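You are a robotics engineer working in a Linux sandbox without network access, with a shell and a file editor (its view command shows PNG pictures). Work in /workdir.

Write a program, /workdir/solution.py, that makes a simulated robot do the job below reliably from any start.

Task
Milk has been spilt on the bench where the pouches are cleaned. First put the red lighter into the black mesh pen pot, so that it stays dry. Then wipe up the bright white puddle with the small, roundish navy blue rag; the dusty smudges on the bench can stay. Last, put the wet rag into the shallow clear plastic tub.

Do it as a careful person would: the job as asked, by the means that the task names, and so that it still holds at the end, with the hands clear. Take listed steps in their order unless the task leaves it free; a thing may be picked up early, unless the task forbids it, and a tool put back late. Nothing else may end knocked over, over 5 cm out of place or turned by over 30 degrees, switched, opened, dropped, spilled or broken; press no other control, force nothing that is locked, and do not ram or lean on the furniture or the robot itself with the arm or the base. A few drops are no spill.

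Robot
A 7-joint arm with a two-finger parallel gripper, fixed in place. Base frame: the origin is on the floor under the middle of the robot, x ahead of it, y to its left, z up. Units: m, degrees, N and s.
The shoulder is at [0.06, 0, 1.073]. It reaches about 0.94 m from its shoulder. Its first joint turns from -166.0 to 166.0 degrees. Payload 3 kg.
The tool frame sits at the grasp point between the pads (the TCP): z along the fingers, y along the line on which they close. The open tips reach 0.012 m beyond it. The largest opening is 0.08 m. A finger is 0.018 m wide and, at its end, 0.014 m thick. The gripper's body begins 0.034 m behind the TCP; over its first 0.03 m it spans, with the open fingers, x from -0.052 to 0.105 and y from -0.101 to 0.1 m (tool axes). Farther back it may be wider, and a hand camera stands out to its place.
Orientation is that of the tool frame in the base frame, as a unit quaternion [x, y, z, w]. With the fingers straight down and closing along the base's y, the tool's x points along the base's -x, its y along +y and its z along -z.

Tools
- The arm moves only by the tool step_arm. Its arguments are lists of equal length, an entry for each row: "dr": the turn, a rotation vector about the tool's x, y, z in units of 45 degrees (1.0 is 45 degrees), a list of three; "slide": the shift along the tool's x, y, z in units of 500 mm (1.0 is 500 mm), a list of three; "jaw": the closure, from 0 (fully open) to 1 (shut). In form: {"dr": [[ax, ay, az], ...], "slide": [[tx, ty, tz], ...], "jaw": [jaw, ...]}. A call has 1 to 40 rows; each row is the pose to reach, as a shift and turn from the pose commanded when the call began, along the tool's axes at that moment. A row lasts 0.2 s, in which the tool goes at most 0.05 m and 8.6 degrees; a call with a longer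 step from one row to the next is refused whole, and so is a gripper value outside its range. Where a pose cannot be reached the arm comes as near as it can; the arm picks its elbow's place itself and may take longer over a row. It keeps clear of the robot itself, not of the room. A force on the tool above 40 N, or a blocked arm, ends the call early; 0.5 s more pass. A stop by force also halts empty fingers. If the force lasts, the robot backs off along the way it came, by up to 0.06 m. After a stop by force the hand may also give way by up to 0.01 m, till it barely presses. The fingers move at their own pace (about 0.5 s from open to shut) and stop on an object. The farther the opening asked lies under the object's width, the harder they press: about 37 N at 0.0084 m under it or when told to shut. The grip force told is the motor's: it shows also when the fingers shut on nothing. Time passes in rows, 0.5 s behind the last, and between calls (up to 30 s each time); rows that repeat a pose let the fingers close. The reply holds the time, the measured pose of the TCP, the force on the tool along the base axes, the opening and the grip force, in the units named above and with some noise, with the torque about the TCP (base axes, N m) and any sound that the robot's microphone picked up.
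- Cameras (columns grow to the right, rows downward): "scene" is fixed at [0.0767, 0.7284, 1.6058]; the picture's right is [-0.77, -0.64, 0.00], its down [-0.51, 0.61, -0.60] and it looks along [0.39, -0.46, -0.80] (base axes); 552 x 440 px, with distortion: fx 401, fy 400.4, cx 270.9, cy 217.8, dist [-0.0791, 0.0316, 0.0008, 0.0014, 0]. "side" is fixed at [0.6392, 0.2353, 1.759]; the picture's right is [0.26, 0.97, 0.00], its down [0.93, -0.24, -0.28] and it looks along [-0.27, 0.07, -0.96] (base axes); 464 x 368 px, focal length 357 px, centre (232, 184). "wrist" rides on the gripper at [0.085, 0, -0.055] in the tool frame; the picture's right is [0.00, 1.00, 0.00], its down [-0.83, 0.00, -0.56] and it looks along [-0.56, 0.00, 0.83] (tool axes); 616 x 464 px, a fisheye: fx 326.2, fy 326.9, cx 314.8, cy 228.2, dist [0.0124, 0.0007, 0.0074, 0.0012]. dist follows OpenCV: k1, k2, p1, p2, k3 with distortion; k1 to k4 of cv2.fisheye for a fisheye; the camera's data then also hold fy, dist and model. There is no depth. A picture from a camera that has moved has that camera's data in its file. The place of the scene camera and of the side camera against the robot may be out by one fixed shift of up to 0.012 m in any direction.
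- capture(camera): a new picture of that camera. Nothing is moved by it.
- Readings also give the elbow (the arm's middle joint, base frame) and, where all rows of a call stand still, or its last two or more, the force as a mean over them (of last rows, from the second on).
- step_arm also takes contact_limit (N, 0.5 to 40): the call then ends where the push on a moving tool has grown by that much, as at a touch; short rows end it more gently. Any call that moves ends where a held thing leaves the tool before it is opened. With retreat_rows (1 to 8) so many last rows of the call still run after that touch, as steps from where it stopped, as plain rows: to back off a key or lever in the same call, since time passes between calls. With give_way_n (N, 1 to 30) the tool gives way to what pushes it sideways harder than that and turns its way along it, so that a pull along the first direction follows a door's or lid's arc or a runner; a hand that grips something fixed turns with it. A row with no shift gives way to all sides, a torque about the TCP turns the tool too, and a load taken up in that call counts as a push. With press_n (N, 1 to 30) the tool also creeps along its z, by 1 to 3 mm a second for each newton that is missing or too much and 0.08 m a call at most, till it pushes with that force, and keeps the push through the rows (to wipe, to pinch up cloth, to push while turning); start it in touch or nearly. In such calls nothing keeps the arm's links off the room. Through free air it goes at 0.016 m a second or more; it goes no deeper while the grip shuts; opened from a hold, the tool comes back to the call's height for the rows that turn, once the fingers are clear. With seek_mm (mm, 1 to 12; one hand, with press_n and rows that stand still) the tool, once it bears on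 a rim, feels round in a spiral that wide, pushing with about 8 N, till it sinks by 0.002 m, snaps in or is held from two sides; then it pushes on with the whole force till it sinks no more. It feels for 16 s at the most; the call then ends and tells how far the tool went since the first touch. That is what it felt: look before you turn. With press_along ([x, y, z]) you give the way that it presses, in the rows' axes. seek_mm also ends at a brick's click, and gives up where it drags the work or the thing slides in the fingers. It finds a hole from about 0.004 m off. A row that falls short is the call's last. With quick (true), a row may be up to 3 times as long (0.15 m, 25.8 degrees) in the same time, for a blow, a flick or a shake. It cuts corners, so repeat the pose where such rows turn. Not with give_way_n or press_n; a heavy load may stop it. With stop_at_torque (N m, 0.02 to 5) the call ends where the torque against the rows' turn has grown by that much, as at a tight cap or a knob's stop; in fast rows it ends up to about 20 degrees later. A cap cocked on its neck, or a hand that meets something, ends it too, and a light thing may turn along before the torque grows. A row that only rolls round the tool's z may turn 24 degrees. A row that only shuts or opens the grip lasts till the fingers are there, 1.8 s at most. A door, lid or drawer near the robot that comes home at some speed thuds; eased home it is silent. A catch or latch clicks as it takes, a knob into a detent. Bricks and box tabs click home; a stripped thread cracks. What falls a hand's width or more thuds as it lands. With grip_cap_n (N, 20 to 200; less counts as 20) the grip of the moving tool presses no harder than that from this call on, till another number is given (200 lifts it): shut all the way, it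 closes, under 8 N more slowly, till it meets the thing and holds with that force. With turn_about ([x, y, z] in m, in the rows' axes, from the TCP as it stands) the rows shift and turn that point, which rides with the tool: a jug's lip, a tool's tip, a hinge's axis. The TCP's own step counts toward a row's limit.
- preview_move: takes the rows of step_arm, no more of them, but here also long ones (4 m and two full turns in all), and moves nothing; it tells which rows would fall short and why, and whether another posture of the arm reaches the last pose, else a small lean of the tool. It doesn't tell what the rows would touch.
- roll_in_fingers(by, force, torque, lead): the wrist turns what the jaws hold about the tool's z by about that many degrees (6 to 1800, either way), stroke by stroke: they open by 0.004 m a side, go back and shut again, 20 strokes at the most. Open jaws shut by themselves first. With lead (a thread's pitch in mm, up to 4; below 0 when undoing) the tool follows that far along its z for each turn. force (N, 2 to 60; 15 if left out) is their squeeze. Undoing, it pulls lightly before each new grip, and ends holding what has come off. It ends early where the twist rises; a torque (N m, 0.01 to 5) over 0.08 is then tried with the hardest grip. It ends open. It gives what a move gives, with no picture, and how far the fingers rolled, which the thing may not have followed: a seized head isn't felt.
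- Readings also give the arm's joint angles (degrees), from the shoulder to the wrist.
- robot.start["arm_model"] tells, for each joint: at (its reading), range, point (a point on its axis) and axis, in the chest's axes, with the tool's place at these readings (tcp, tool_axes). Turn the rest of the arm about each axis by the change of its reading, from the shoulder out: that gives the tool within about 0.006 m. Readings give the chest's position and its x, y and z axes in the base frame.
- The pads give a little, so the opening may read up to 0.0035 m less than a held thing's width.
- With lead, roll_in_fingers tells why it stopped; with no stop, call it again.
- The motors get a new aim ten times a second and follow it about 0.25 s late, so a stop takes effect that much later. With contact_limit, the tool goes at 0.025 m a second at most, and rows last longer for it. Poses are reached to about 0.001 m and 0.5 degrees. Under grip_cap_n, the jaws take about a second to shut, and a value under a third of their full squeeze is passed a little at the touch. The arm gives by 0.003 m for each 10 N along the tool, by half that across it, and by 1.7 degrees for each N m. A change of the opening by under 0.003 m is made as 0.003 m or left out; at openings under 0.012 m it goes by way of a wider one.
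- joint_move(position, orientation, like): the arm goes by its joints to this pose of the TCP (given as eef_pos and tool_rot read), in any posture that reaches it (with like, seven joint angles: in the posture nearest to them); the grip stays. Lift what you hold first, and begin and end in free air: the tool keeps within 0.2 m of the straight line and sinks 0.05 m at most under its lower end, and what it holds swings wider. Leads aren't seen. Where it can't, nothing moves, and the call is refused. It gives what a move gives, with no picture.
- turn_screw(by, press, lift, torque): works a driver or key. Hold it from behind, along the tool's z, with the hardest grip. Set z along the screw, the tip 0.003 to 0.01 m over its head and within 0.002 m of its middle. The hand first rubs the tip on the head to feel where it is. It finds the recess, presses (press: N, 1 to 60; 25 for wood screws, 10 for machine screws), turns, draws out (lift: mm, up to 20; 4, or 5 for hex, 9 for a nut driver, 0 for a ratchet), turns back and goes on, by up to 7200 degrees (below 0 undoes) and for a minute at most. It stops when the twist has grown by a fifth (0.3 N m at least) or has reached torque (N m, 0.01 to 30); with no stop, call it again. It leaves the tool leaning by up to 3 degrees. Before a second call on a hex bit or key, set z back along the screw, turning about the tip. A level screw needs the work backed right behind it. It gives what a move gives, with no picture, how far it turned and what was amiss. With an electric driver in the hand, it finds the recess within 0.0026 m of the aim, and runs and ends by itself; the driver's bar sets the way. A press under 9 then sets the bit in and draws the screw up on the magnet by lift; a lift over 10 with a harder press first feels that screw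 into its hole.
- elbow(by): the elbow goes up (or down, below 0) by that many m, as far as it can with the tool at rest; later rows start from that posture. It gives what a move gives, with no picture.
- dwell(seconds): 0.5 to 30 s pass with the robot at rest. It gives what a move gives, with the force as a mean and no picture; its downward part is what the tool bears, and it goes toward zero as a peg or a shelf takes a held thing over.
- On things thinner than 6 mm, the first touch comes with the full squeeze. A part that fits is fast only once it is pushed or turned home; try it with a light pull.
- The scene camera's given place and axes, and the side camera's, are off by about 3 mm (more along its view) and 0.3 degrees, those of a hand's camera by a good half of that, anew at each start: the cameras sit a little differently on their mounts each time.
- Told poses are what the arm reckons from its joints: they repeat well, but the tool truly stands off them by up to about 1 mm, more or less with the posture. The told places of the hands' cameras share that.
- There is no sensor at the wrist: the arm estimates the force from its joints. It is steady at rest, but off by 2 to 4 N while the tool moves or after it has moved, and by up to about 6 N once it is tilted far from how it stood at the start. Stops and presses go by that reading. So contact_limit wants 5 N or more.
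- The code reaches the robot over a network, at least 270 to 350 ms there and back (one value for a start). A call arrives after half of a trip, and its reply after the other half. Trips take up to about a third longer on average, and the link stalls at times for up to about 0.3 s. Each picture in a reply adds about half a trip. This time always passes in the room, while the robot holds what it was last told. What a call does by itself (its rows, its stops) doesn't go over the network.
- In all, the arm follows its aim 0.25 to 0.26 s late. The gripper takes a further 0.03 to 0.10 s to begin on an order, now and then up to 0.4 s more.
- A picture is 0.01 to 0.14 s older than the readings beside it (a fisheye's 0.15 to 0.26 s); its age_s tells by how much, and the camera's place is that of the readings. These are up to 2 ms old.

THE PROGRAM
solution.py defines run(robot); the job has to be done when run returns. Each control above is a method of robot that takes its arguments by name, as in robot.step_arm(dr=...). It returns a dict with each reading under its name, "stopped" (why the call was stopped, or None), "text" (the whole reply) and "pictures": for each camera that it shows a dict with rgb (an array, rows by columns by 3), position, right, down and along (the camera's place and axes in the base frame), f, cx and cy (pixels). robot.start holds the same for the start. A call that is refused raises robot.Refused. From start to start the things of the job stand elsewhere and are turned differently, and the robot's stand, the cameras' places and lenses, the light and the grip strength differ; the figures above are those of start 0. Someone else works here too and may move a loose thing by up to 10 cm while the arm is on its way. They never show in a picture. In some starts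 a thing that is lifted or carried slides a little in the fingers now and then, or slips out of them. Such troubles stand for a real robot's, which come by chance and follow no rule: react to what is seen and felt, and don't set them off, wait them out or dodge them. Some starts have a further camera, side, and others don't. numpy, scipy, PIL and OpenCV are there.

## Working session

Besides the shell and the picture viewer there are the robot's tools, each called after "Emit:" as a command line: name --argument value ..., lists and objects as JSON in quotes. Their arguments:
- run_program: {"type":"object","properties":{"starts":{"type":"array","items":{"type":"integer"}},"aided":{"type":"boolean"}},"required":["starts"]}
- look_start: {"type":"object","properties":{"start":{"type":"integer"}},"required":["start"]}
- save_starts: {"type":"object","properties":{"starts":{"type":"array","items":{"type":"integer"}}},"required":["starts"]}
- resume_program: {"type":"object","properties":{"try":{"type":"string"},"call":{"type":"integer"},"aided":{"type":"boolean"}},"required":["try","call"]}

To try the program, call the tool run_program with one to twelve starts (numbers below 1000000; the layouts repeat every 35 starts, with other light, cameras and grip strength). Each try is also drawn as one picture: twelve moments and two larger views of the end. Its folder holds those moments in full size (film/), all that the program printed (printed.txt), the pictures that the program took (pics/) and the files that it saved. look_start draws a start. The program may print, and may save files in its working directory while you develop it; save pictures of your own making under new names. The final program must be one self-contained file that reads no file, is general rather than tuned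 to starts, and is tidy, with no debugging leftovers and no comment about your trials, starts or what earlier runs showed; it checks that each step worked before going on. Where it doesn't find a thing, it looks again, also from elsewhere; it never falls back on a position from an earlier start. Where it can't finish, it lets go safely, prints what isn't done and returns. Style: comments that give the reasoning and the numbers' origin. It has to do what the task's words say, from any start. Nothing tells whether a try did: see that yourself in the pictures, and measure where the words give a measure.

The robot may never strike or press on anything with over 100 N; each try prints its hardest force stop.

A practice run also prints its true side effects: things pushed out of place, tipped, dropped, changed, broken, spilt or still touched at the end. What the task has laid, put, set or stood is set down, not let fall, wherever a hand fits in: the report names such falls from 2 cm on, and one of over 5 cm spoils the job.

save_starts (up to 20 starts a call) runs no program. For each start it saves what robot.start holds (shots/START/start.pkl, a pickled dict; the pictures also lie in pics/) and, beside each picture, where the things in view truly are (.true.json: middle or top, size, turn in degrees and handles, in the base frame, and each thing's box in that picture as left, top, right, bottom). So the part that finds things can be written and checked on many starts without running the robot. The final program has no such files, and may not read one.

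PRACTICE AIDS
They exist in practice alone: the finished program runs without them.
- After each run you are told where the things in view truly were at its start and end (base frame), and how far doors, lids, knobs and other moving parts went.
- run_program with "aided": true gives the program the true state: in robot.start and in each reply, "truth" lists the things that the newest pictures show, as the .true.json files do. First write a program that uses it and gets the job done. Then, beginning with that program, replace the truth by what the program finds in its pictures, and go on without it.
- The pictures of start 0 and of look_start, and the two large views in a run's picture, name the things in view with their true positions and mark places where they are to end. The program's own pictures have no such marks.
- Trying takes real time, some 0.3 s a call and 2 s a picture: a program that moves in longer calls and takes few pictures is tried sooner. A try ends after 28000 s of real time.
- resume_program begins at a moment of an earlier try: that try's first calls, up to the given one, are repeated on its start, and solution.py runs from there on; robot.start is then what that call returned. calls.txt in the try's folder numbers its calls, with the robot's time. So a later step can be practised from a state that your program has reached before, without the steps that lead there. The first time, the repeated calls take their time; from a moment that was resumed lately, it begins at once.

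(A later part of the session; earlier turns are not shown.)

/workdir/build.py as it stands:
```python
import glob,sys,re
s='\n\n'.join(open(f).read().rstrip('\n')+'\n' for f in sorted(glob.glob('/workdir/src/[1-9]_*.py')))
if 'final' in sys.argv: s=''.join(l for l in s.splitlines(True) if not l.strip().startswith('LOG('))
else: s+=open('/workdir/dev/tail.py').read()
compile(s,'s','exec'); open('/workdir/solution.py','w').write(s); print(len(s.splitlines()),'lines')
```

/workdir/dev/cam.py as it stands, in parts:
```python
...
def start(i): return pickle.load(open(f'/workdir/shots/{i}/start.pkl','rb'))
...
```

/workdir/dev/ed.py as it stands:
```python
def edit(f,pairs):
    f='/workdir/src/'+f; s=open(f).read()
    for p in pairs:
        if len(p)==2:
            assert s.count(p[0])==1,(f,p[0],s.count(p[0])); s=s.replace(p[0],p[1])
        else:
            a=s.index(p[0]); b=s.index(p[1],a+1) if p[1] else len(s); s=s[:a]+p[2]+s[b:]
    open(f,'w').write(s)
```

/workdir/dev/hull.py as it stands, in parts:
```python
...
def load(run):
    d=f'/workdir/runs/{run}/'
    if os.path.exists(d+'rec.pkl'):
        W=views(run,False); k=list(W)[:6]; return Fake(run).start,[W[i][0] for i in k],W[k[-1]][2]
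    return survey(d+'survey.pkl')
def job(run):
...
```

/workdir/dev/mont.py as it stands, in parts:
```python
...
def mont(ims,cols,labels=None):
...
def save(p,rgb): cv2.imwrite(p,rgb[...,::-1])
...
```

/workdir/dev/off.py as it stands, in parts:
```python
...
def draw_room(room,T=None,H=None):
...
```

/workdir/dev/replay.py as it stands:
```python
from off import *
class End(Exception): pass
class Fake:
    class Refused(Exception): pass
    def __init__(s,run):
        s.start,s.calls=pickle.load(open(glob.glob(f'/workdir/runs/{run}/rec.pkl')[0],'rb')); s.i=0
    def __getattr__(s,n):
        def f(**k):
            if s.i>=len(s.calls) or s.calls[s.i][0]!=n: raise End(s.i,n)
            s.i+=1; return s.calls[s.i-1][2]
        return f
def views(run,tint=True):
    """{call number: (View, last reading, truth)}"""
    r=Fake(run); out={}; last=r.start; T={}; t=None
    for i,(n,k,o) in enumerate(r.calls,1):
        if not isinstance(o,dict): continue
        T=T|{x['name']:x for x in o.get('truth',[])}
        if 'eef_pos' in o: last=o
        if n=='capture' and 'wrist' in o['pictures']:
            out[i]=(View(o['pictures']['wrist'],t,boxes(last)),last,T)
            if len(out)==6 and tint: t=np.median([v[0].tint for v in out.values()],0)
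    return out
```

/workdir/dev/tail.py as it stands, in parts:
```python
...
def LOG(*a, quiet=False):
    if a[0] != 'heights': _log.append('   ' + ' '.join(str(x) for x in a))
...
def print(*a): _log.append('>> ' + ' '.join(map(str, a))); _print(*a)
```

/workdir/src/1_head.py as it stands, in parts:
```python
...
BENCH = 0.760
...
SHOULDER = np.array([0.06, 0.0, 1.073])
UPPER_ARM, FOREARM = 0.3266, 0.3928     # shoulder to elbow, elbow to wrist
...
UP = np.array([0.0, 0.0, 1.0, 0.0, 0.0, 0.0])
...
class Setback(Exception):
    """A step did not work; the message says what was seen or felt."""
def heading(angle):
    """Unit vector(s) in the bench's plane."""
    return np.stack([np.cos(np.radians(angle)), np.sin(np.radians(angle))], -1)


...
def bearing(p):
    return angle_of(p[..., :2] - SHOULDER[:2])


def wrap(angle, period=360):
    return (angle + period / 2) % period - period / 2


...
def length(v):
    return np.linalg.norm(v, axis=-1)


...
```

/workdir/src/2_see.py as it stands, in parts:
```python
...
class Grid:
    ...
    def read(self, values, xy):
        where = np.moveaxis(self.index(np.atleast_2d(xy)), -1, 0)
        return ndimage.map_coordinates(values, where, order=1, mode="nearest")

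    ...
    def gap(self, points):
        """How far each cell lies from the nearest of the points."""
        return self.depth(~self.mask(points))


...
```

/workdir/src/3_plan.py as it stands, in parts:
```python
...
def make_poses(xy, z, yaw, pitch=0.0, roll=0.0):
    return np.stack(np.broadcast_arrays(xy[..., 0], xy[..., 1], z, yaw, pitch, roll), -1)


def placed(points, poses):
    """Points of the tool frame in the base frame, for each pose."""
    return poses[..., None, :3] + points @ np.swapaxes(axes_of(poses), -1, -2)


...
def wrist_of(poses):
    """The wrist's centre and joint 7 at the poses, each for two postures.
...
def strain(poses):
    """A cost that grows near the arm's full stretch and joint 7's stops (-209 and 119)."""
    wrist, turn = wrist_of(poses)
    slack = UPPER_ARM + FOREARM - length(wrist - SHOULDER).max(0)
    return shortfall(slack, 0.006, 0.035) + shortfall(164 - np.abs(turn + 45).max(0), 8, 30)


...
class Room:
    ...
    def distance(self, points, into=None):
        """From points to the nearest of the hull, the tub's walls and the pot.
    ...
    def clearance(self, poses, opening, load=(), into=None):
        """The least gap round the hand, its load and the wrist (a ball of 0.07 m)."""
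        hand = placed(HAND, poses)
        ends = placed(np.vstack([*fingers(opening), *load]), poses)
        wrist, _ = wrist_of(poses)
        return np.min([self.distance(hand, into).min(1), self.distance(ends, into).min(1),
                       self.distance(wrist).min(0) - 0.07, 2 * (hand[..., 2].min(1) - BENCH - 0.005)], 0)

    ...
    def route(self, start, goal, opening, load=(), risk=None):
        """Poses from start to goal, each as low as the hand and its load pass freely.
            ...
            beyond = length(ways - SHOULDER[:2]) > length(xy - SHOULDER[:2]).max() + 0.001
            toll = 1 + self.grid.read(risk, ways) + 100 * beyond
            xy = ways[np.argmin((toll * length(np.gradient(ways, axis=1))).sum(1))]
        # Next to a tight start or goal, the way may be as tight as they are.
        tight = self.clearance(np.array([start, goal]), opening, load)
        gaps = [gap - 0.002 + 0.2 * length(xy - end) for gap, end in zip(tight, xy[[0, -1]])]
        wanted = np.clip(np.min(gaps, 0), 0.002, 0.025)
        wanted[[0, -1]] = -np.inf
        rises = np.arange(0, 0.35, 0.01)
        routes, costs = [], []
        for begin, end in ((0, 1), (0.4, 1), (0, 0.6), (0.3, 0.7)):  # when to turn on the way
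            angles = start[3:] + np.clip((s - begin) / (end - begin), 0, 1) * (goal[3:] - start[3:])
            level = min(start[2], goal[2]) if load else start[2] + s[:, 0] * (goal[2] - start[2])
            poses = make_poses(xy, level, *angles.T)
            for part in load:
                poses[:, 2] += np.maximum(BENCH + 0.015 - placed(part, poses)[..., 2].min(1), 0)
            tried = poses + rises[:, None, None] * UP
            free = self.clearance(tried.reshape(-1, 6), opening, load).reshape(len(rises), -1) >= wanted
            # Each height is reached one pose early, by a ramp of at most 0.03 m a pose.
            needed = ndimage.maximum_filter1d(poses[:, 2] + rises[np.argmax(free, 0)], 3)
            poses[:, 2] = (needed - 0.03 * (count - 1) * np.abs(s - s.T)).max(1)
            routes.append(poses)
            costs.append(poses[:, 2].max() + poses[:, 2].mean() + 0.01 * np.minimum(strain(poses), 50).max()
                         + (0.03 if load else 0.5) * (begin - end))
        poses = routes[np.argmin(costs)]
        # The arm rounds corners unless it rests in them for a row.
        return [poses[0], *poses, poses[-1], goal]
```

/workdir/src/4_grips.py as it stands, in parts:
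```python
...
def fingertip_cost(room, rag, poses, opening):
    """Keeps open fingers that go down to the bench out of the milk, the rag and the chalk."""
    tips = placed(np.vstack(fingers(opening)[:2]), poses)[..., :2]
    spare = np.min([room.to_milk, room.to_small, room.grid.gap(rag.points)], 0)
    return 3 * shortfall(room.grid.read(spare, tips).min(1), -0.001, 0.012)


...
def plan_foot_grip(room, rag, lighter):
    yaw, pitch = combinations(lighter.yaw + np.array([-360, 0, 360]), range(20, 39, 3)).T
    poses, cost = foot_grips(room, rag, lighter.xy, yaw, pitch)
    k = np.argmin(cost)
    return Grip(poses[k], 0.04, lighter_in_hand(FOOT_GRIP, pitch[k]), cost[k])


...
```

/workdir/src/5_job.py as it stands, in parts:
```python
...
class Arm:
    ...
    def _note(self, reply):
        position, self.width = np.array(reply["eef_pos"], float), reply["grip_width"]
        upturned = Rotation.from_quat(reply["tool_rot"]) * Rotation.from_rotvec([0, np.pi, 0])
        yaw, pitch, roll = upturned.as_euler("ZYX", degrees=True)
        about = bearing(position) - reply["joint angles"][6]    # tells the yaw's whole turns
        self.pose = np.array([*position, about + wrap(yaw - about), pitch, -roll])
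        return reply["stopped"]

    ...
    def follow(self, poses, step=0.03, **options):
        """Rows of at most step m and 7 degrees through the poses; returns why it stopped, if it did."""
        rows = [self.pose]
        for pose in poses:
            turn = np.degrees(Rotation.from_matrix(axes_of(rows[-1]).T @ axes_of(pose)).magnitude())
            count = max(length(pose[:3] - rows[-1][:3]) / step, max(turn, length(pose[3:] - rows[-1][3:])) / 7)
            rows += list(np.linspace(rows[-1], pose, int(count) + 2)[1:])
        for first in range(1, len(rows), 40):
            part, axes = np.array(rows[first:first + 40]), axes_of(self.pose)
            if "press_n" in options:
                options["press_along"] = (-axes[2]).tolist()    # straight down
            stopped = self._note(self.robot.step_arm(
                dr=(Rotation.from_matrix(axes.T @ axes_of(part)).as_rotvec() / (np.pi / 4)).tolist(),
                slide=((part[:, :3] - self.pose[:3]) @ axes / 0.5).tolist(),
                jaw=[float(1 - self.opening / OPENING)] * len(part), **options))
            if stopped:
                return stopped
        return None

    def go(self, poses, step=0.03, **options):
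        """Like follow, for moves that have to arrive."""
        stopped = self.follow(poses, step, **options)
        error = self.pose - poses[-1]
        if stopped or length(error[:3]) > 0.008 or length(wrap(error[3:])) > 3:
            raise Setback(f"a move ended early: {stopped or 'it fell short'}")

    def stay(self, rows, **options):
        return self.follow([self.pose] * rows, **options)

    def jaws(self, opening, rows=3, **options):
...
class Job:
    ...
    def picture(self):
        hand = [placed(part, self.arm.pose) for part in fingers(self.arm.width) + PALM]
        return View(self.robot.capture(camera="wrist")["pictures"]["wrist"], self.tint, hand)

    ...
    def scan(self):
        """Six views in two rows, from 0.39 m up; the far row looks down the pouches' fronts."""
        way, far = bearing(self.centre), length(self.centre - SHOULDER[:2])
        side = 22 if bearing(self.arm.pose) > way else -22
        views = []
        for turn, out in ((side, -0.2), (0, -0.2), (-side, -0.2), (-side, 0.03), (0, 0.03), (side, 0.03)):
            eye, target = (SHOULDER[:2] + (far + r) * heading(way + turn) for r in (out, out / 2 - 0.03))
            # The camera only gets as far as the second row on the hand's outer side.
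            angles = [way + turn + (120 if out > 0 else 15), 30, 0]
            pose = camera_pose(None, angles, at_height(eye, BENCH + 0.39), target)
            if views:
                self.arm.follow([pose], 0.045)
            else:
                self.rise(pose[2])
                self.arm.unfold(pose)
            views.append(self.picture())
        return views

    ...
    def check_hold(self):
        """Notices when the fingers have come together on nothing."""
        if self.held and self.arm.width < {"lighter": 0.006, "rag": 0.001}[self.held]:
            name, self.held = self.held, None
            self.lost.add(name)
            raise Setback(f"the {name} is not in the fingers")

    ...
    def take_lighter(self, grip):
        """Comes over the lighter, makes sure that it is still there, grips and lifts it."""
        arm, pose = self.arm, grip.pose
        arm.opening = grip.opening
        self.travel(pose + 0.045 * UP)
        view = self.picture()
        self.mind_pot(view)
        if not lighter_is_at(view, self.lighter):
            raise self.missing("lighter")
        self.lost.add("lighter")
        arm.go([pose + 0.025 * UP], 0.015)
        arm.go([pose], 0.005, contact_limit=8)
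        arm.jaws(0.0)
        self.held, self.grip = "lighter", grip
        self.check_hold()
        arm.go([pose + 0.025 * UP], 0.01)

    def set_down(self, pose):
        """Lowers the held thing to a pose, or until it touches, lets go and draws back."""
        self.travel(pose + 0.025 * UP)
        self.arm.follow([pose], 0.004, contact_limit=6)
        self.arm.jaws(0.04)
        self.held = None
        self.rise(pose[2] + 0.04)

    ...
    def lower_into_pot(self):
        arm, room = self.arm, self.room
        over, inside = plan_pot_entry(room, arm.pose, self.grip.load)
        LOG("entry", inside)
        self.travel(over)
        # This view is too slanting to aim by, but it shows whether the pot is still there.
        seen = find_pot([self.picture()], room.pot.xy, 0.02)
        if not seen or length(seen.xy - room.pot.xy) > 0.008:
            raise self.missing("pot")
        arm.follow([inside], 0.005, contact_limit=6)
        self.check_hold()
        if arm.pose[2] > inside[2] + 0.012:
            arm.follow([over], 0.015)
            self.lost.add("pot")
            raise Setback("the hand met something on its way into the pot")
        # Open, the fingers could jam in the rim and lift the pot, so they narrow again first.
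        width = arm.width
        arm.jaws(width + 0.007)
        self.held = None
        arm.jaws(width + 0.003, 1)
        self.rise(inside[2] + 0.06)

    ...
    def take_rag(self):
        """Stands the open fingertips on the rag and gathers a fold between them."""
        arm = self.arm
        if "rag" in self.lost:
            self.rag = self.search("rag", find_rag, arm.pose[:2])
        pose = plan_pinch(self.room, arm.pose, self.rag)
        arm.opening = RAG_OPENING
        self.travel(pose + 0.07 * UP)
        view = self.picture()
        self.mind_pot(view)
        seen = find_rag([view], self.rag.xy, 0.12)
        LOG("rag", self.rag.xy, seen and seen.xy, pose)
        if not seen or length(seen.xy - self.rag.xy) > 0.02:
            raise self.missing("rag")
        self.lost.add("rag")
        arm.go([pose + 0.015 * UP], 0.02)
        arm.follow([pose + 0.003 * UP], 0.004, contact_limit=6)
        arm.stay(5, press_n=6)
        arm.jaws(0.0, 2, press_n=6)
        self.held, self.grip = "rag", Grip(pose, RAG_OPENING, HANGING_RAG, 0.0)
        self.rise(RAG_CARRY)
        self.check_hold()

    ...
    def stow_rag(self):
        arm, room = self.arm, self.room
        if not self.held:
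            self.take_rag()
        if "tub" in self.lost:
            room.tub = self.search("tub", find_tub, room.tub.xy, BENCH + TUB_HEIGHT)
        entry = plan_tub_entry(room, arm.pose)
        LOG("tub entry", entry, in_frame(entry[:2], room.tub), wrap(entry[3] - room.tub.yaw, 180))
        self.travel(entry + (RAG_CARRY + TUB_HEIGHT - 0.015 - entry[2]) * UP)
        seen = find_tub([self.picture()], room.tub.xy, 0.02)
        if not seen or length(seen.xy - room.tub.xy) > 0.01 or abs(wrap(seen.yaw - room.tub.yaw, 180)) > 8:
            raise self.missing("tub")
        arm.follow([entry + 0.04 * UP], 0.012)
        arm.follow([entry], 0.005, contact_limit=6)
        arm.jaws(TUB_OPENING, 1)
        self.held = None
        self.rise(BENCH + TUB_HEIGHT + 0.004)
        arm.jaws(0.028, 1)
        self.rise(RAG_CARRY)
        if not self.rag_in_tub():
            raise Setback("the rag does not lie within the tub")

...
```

View /workdir/dev/a.png

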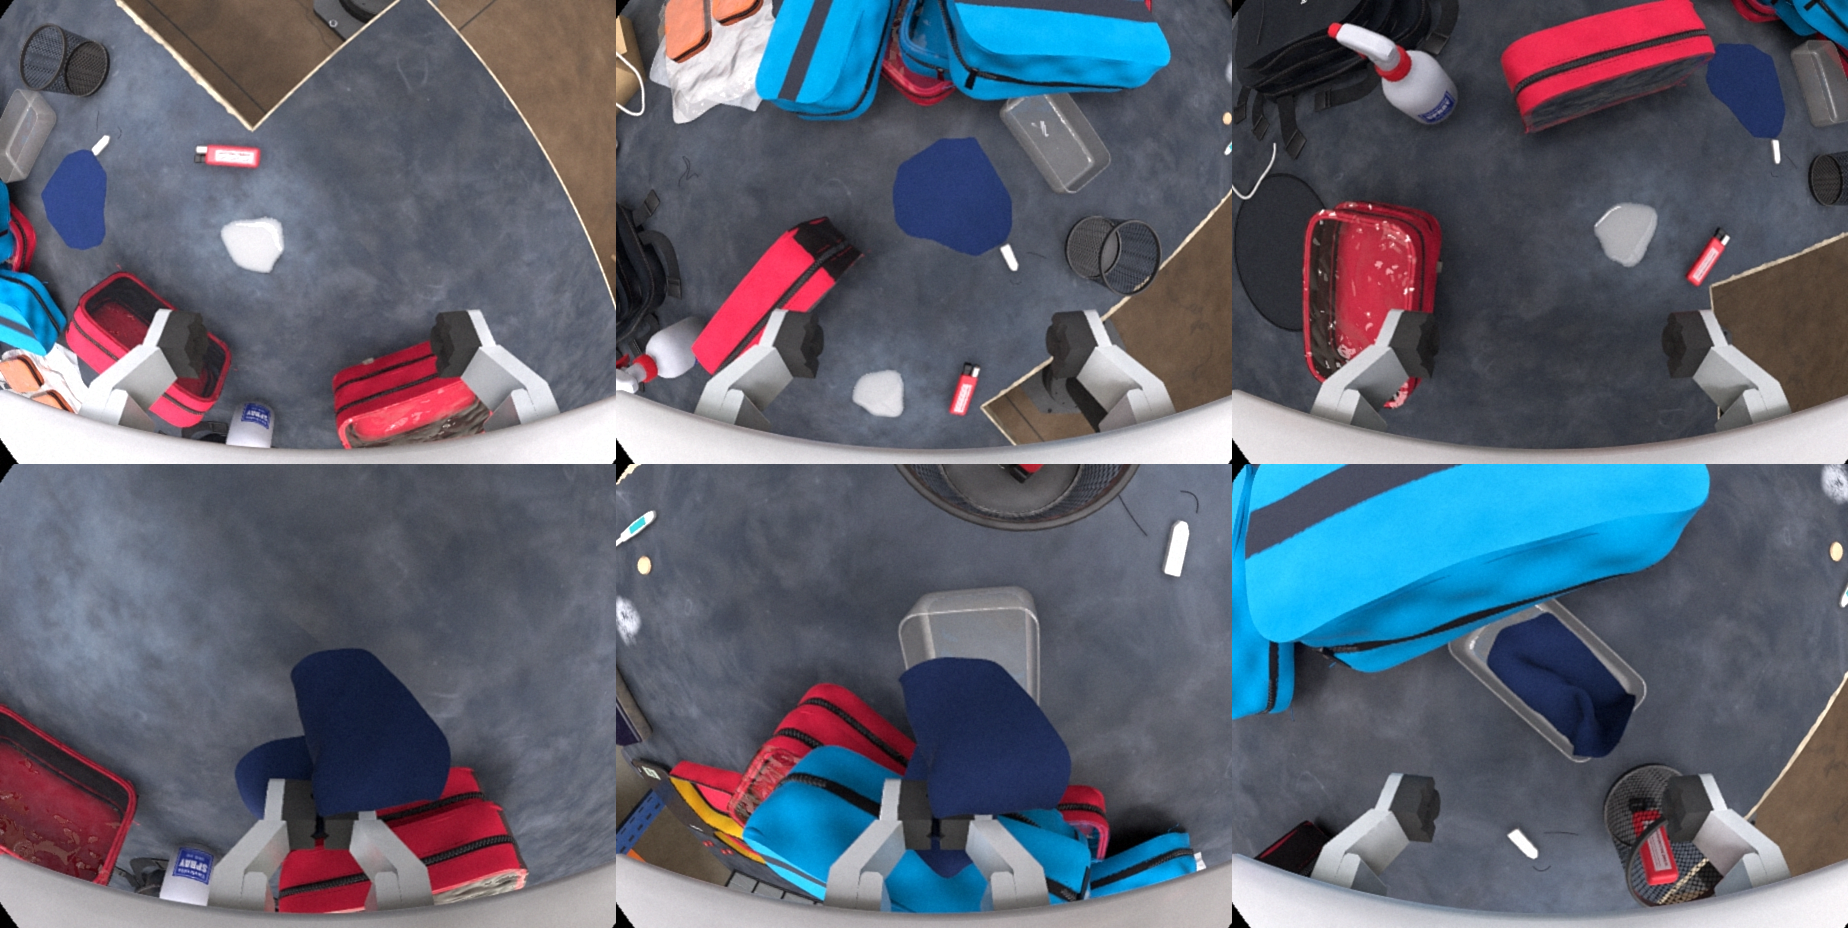

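```bash
cd /workdir/dev && python - <<'E'
from ed import edit
edit('3_plan.py',[("        rises = np.arange(0, 0.35, 0.01)\n",None,'''        level = min(start[2], goal[2]) if load else start[2] + s[:, 0] * (goal[2] - start[2])
        midway = np.minimum(np.minimum(s, 1 - s) * (count - 1) / 4, 1)
        best, least = None, np.inf
        # Where a turn would overstretch the arm, the hand is stood up and drawn in meanwhile.
        for ease in (0.0, 0.5, 1.0):
            for begin, end in ((0, 1), (0.4, 1), (0, 0.6), (0.3, 0.7)):     # when to turn on the way
                angles = start[3:] + np.clip((s - begin) / (end - begin), 0, 1) * (goal[3:] - start[3:])
                angles[:, 1:] *= 1 - ease * midway
                poses = make_poses(xy - 0.08 * ease * midway * heading(bearing(xy)), level, *angles.T)
                poses = self.lifted(poses, opening, load, wanted)
                worst = min(strain(poses[1:-1]).max(), 50)
                cost = (poses[:, 2].max() + poses[:, 2].mean() + 0.02 * worst + 0.03 * ease
                        + (0.03 if load else 0.3) * (begin - end))
                if cost < least:
                    best, least, easy = poses, cost, worst < 1
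            if easy:
                break
        LOG("route", strain(best[1:-1]).max(), ease, quiet=True)
        # The arm rounds corners unless it rests in them for a row.
        return [best[0], *best, best[-1], goal]

    def lifted(self, poses, opening, load, wanted):
        """The poses of a way, each raised until it has the wanted gap."""
        for part in load:
            poses[:, 2] += np.maximum(BENCH + 0.015 - placed(part, poses)[..., 2].min(1), 0)
        low = np.arange(len(poses))
        while len(low):
            low = low[(self.clearance(poses[low], opening, load) < wanted[low]) & (poses[low, 2] < BENCH + 0.35)]
            poses[low, 2] += 0.01
        # Each height is reached one pose early, by a ramp of at most 0.03 m a pose.
        steps = np.arange(len(poses))
        poses[:, 2] = (ndimage.maximum_filter1d(poses[:, 2], 3) - 0.03 * np.abs(steps - steps[:, None])).max(1)
        return poses
''')])
edit('5_job.py',[("""            if stopped:
                return stopped
        return None
""","""            if stopped:
                return stopped
            # A row that is out of reach ends the call too. Pressing changes the height.
            error = self.pose - part[-1]
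            if length(error[:2 if "press_n" in options else 3]) > 0.008 or length(wrap(error[3:])) > 3:
                return "it fell short"
        return None
"""),
("""        error = self.pose - poses[-1]
        if stopped or length(error[:3]) > 0.008 or length(wrap(error[3:])) > 3:
            raise Setback(f"a move ended early: {stopped or 'it fell short'}")
""",'''        if stopped:
            raise Setback(f"a move ended early: {stopped}")

    def feel_down(self, pose):
        """Goes down gently to a pose, or until the hand touches; returns how far it stayed above.

        The joints' friction can pass for a touch, so a stop only counts if it comes again
        at the same height.
        """
        before = np.inf
        while self.follow([pose], 0.005, contact_limit=6) and pose[2] + 0.002 < self.pose[2] < before - 0.003:
            before = self.pose[2]
        return self.pose[2] - pose[2]
'''),
("        arm.go([pose], 0.005, contact_limit=8)\n","        if arm.feel_down(pose) > 0.004:\n            raise Setback(\"the hand met something on its way down to the lighter\")\n"),
("self.arm.follow([pose], 0.004, contact_limit=6)","self.arm.feel_down(pose)"),
("""        arm.follow([inside], 0.005, contact_limit=6)
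        self.check_hold()
        if arm.pose[2] > inside[2] + 0.012:
""","""        above = arm.feel_down(inside)
        self.check_hold()
        if above > 0.012:
"""),
("arm.follow([pose + 0.003 * UP], 0.004, contact_limit=6)","arm.feel_down(pose + 0.003 * UP)"),
("arm.follow([entry], 0.005, contact_limit=6)","arm.feel_down(entry)")])
E
cat > t2.py <<'E'
from hull import *
VERB[0]=2
j,V,T=job('011_start7'); r=Fake('011_start7')
for i in (11,13,30,44):
    j.arm._note(r.calls[i-1][2]); p=j.arm.pose; w,t=wrist_of(p[None]); print(p, UPPER_ARM+FOREARM-length(w-SHOULDER).ravel())
g=plan_foot_grip(j.room,j.rag,j.lighter)
for i in (11,13,27,30):
    j.arm._note(r.calls[i-1][2]); t=time.time()
    way=np.array(j.room.route(j.arm.pose,g.pose+.045*UP,.08)); w,_=wrist_of(way); print(time.time()-t,np.round((UPPER_ARM+FOREARM-length(w-SHOULDER).max(0))*1000), way[:,2].max())
E
python t2.py
```

```text
[  0.3157   0.7516   1.0613 203.7394  30.2318   0.163 ] [0.0608 0.0568]
[  0.3794   0.6949   0.9971 139.9747  27.93     0.0752] [-0.0007 -0.    ]
[ 0.4603  0.5712  0.8916 84.9402 32.6167  0.5517] [-0.0004  0.0003]
[ 0.4601  0.5712  0.8946 84.8601 32.3819 -0.0266] [-0.0008 -0.0001]
    route inf 1.0
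0.35289597511291504 [ 57.  57.  50.  43.  35.  27.  19.  10.   2.  -8. -17. -27. -36. -44. -52. -60. -66. -72. -77. -81. -84. -86. -87. -87. -86. -84. -81. -77. -72. -66. -60. -52. -44.
 -35. -25. -15.  -5.   6.  16.  26.  36.  46.  55.  64.  73.  82.  90.  97. 104. 111. 116. 122. 126. 131. 134. 136. 137. 136. 134. 131. 127. 123. 118. 113. 108. 102.
  96.  90.  82.  75.  67.  60.  52.  45.  39.  31.  24.  17.  11.   5.   0.  -2.  -4.  -6.  -8. -10. -11. -11. -10.  -9.  -6.  -4.  -0.   4.   8.  12.  15.  21.  28.
  35.  35.  37.] 1.0613
    route inf 1.0
0.35204076766967773 [ -1.  -1.   5.  14.  25.  39.  36.  34.  32.  30.  29.  28.  28.  28.  29.  30.  32.  34.  37.  40.  44.  48.  52.  56.  61.  66.  71.  76.  81.  87.  92.  97. 102.
 107. 112. 117. 121. 125. 129. 132. 135. 138. 140. 142. 144. 145. 145. 145. 144. 143. 142. 140. 137. 135. 132. 129. 126. 122. 119. 115. 112. 108. 104. 101.  97.  94.
  90.  87.  84.  82.  79.  77.  75.  74.  73.  72.  72.  72.  72.  73.  73.  75.  76.  78.  80.  83.  69.  55.  45.  36.  36.  37.] 0.9971
    route inf 1.0
0.3011603355407715 [115. 115. 106.  96.  86.  76.  66.  57.  48.  39.  31.  23.  17.  11.   6.   2.  -1.  -3.  -4.  -4.  -3.  -1.   3.   7.  11.  17.  24.  31.  38.  46.  54.  62.  71.
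  79.  88.  96. 103. 111. 117. 124. 129. 134. 139. 143. 147. 151. 156. 160. 165. 168. 167. 163. 158. 152. 146. 141. 136. 131. 125. 120. 113. 107.  99.  92.  84.  77.
  69.  60.  52.  44.  36.  31.  25.  19.  14.   9.   5.   2.  -1.  -2.  -3.  -4.  -3.  -2.   0.   3.   7.  10.  14.  17.  22.  28.  35.  35.  37.] 0.9335664819099255
    route inf 1.0
0.272885799407959 [ -0.  -0.  19.  40.  63.  87.  86.  86.  87.  88.  90.  92.  95.  98. 102. 105. 110. 114. 118. 123. 128. 132. 137. 142. 146. 150. 154. 158. 162. 165. 168. 171. 173.
 175. 177. 178. 178. 178. 176. 175. 172. 169. 166. 163. 159. 155. 151. 146. 142. 137. 133. 128. 123. 119. 114. 109. 105. 101.  97.  93.  90.  87.  84.  82.  80.  78.
  77.  77.  76.  76.  77.  78.  79.  80.  82.  84.  70.  57.  46.  37.  37.  37.] 0.8916
```

```bash
cd /workdir/dev && cat > t2.py <<'E'
from hull import *
VERB[0]=2
j,V,T=job('011_start7'); r=Fake('011_start7')
g=plan_foot_grip(j.room,j.rag,j.lighter); print(g.pose,g.cost)
p=np.array([[0.5367,0.5606,0.7764,-16.6992,23.,0.]]); print(strain(p),j.room.clearance(p,.04),fingertip_cost(j.room,j.rag,p,.04)); w,_=wrist_of(p); print(w,j.room.distance(w))
for i in (11,13,27,30):
    j.arm._note(r.calls[i-1][2]); t=time.time()
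    way=np.array(j.room.route(j.arm.pose,p[0]+.045*UP,.08)); w,_=wrist_of(way); print(time.time()-t,np.round((UPPER_ARM+FOREARM-length(w-SHOULDER).max(0))*1000), way[:,2].max())
save('a.png',mont([cv2.resize(draw_room(j.room,T)[60:400,60:400],None,fx=2,fy=2,interpolation=0)]+[np.where(v.solid[...,None]&v.free[...,None],v.picture['rgb']//2+np.uint8([0,100,0]),v.picture['rgb']) for v in V[3:]],2))
E
python t2.py
```

```text
[   0.5367    0.5606    0.7762 -376.6992   20.        0.    ] inf
[0.3252] [-0.003] [0.]
[[[0.5523 0.4774 0.9848]]

 [[0.5455 0.4868 0.9887]]] [[0.1765]
 [0.1699]]
    route 0.0 0.5
0.19576311111450195 [57. 57. 55. 56. 57. 61. 60. 59. 57. 56. 55. 53. 52. 51. 50. 49. 48. 48. 47. 47. 47. 48. 48. 49. 50. 52. 54. 56. 58. 60. 63. 66. 69. 72. 75. 79. 64. 50. 39. 31. 31. 31.] 1.0613
    route 0.8012173314300984 1.0
0.20611953735351562 [ -1.  -1.  22.  50.  83. 120. 122. 125. 128. 130. 132. 135. 137. 139. 140. 142. 143. 145. 146. 147. 148. 149. 150. 150. 150. 151. 117.  86.  57.  31.  31.  31.] 0.9971
    route 0.0 0.5
0.13321471214294434 [115. 115. 116. 120. 125. 132. 127. 121. 116. 112. 107. 103.  99.  95.  92.  89.  87.  85.  83.  82.  81.  80.  80.  80.  80.  81.  82.  83.  85.  69.  54.  42.  31.
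  31.  31.] 0.9309
    route 0.0 1.0
0.0824127197265625 [ -0.  -0.  43.  89. 136. 182. 180. 178. 176. 175. 172. 170. 168. 166. 164. 162. 160. 123.  89.  58.  31.  31.  31.] 0.8916
```

View /workdir/dev/a.png

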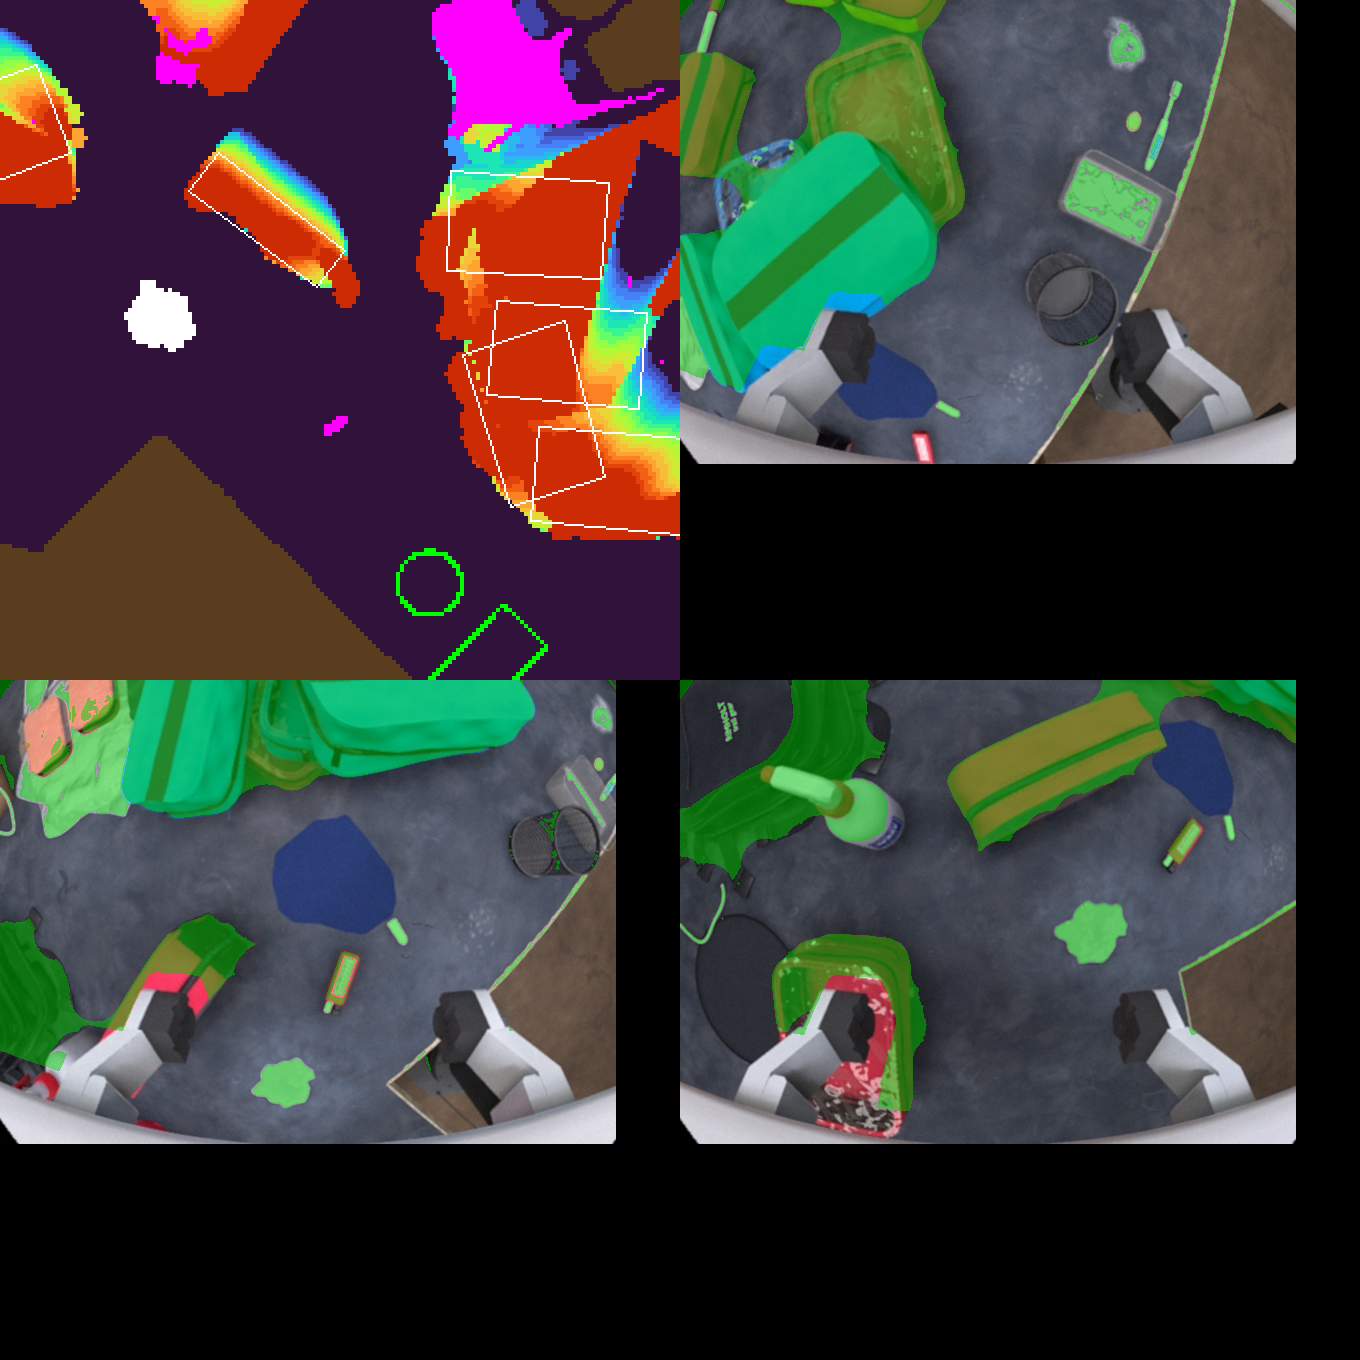

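```bash
cd /workdir/dev && python - <<'E'
from ed import edit
edit('5_job.py',[('        """Six views in two rows','            eye, target =','''        """Seven views in two rows, from 0.39 m up; the far row looks down the pouches' fronts."""
        way, far = bearing(self.centre), length(self.centre - SHOULDER[:2])
        turns = np.array([22, 0, -22, -24, -8, 8, 24]) * (1 if bearing(self.arm.pose) > way else -1)
        views = []
        for turn, out in zip(turns, [-0.2] * 3 + [0.03] * 4):
''')])
s=open('replay.py').read()
s=s.replace("if len(out)==6 and tint","if len(out)==nviews(run) and tint").replace("def views(","def nviews(run): return 6 if run<'012' else 7\ndef views(")
open('replay.py','w').write(s)
s=open('hull.py').read(); s=s.replace("list(W)[:6]","list(W)[:nviews(run)]"); open('hull.py','w').write(s)
E
cd .. && python build.py
```

```text
1310 lines
```

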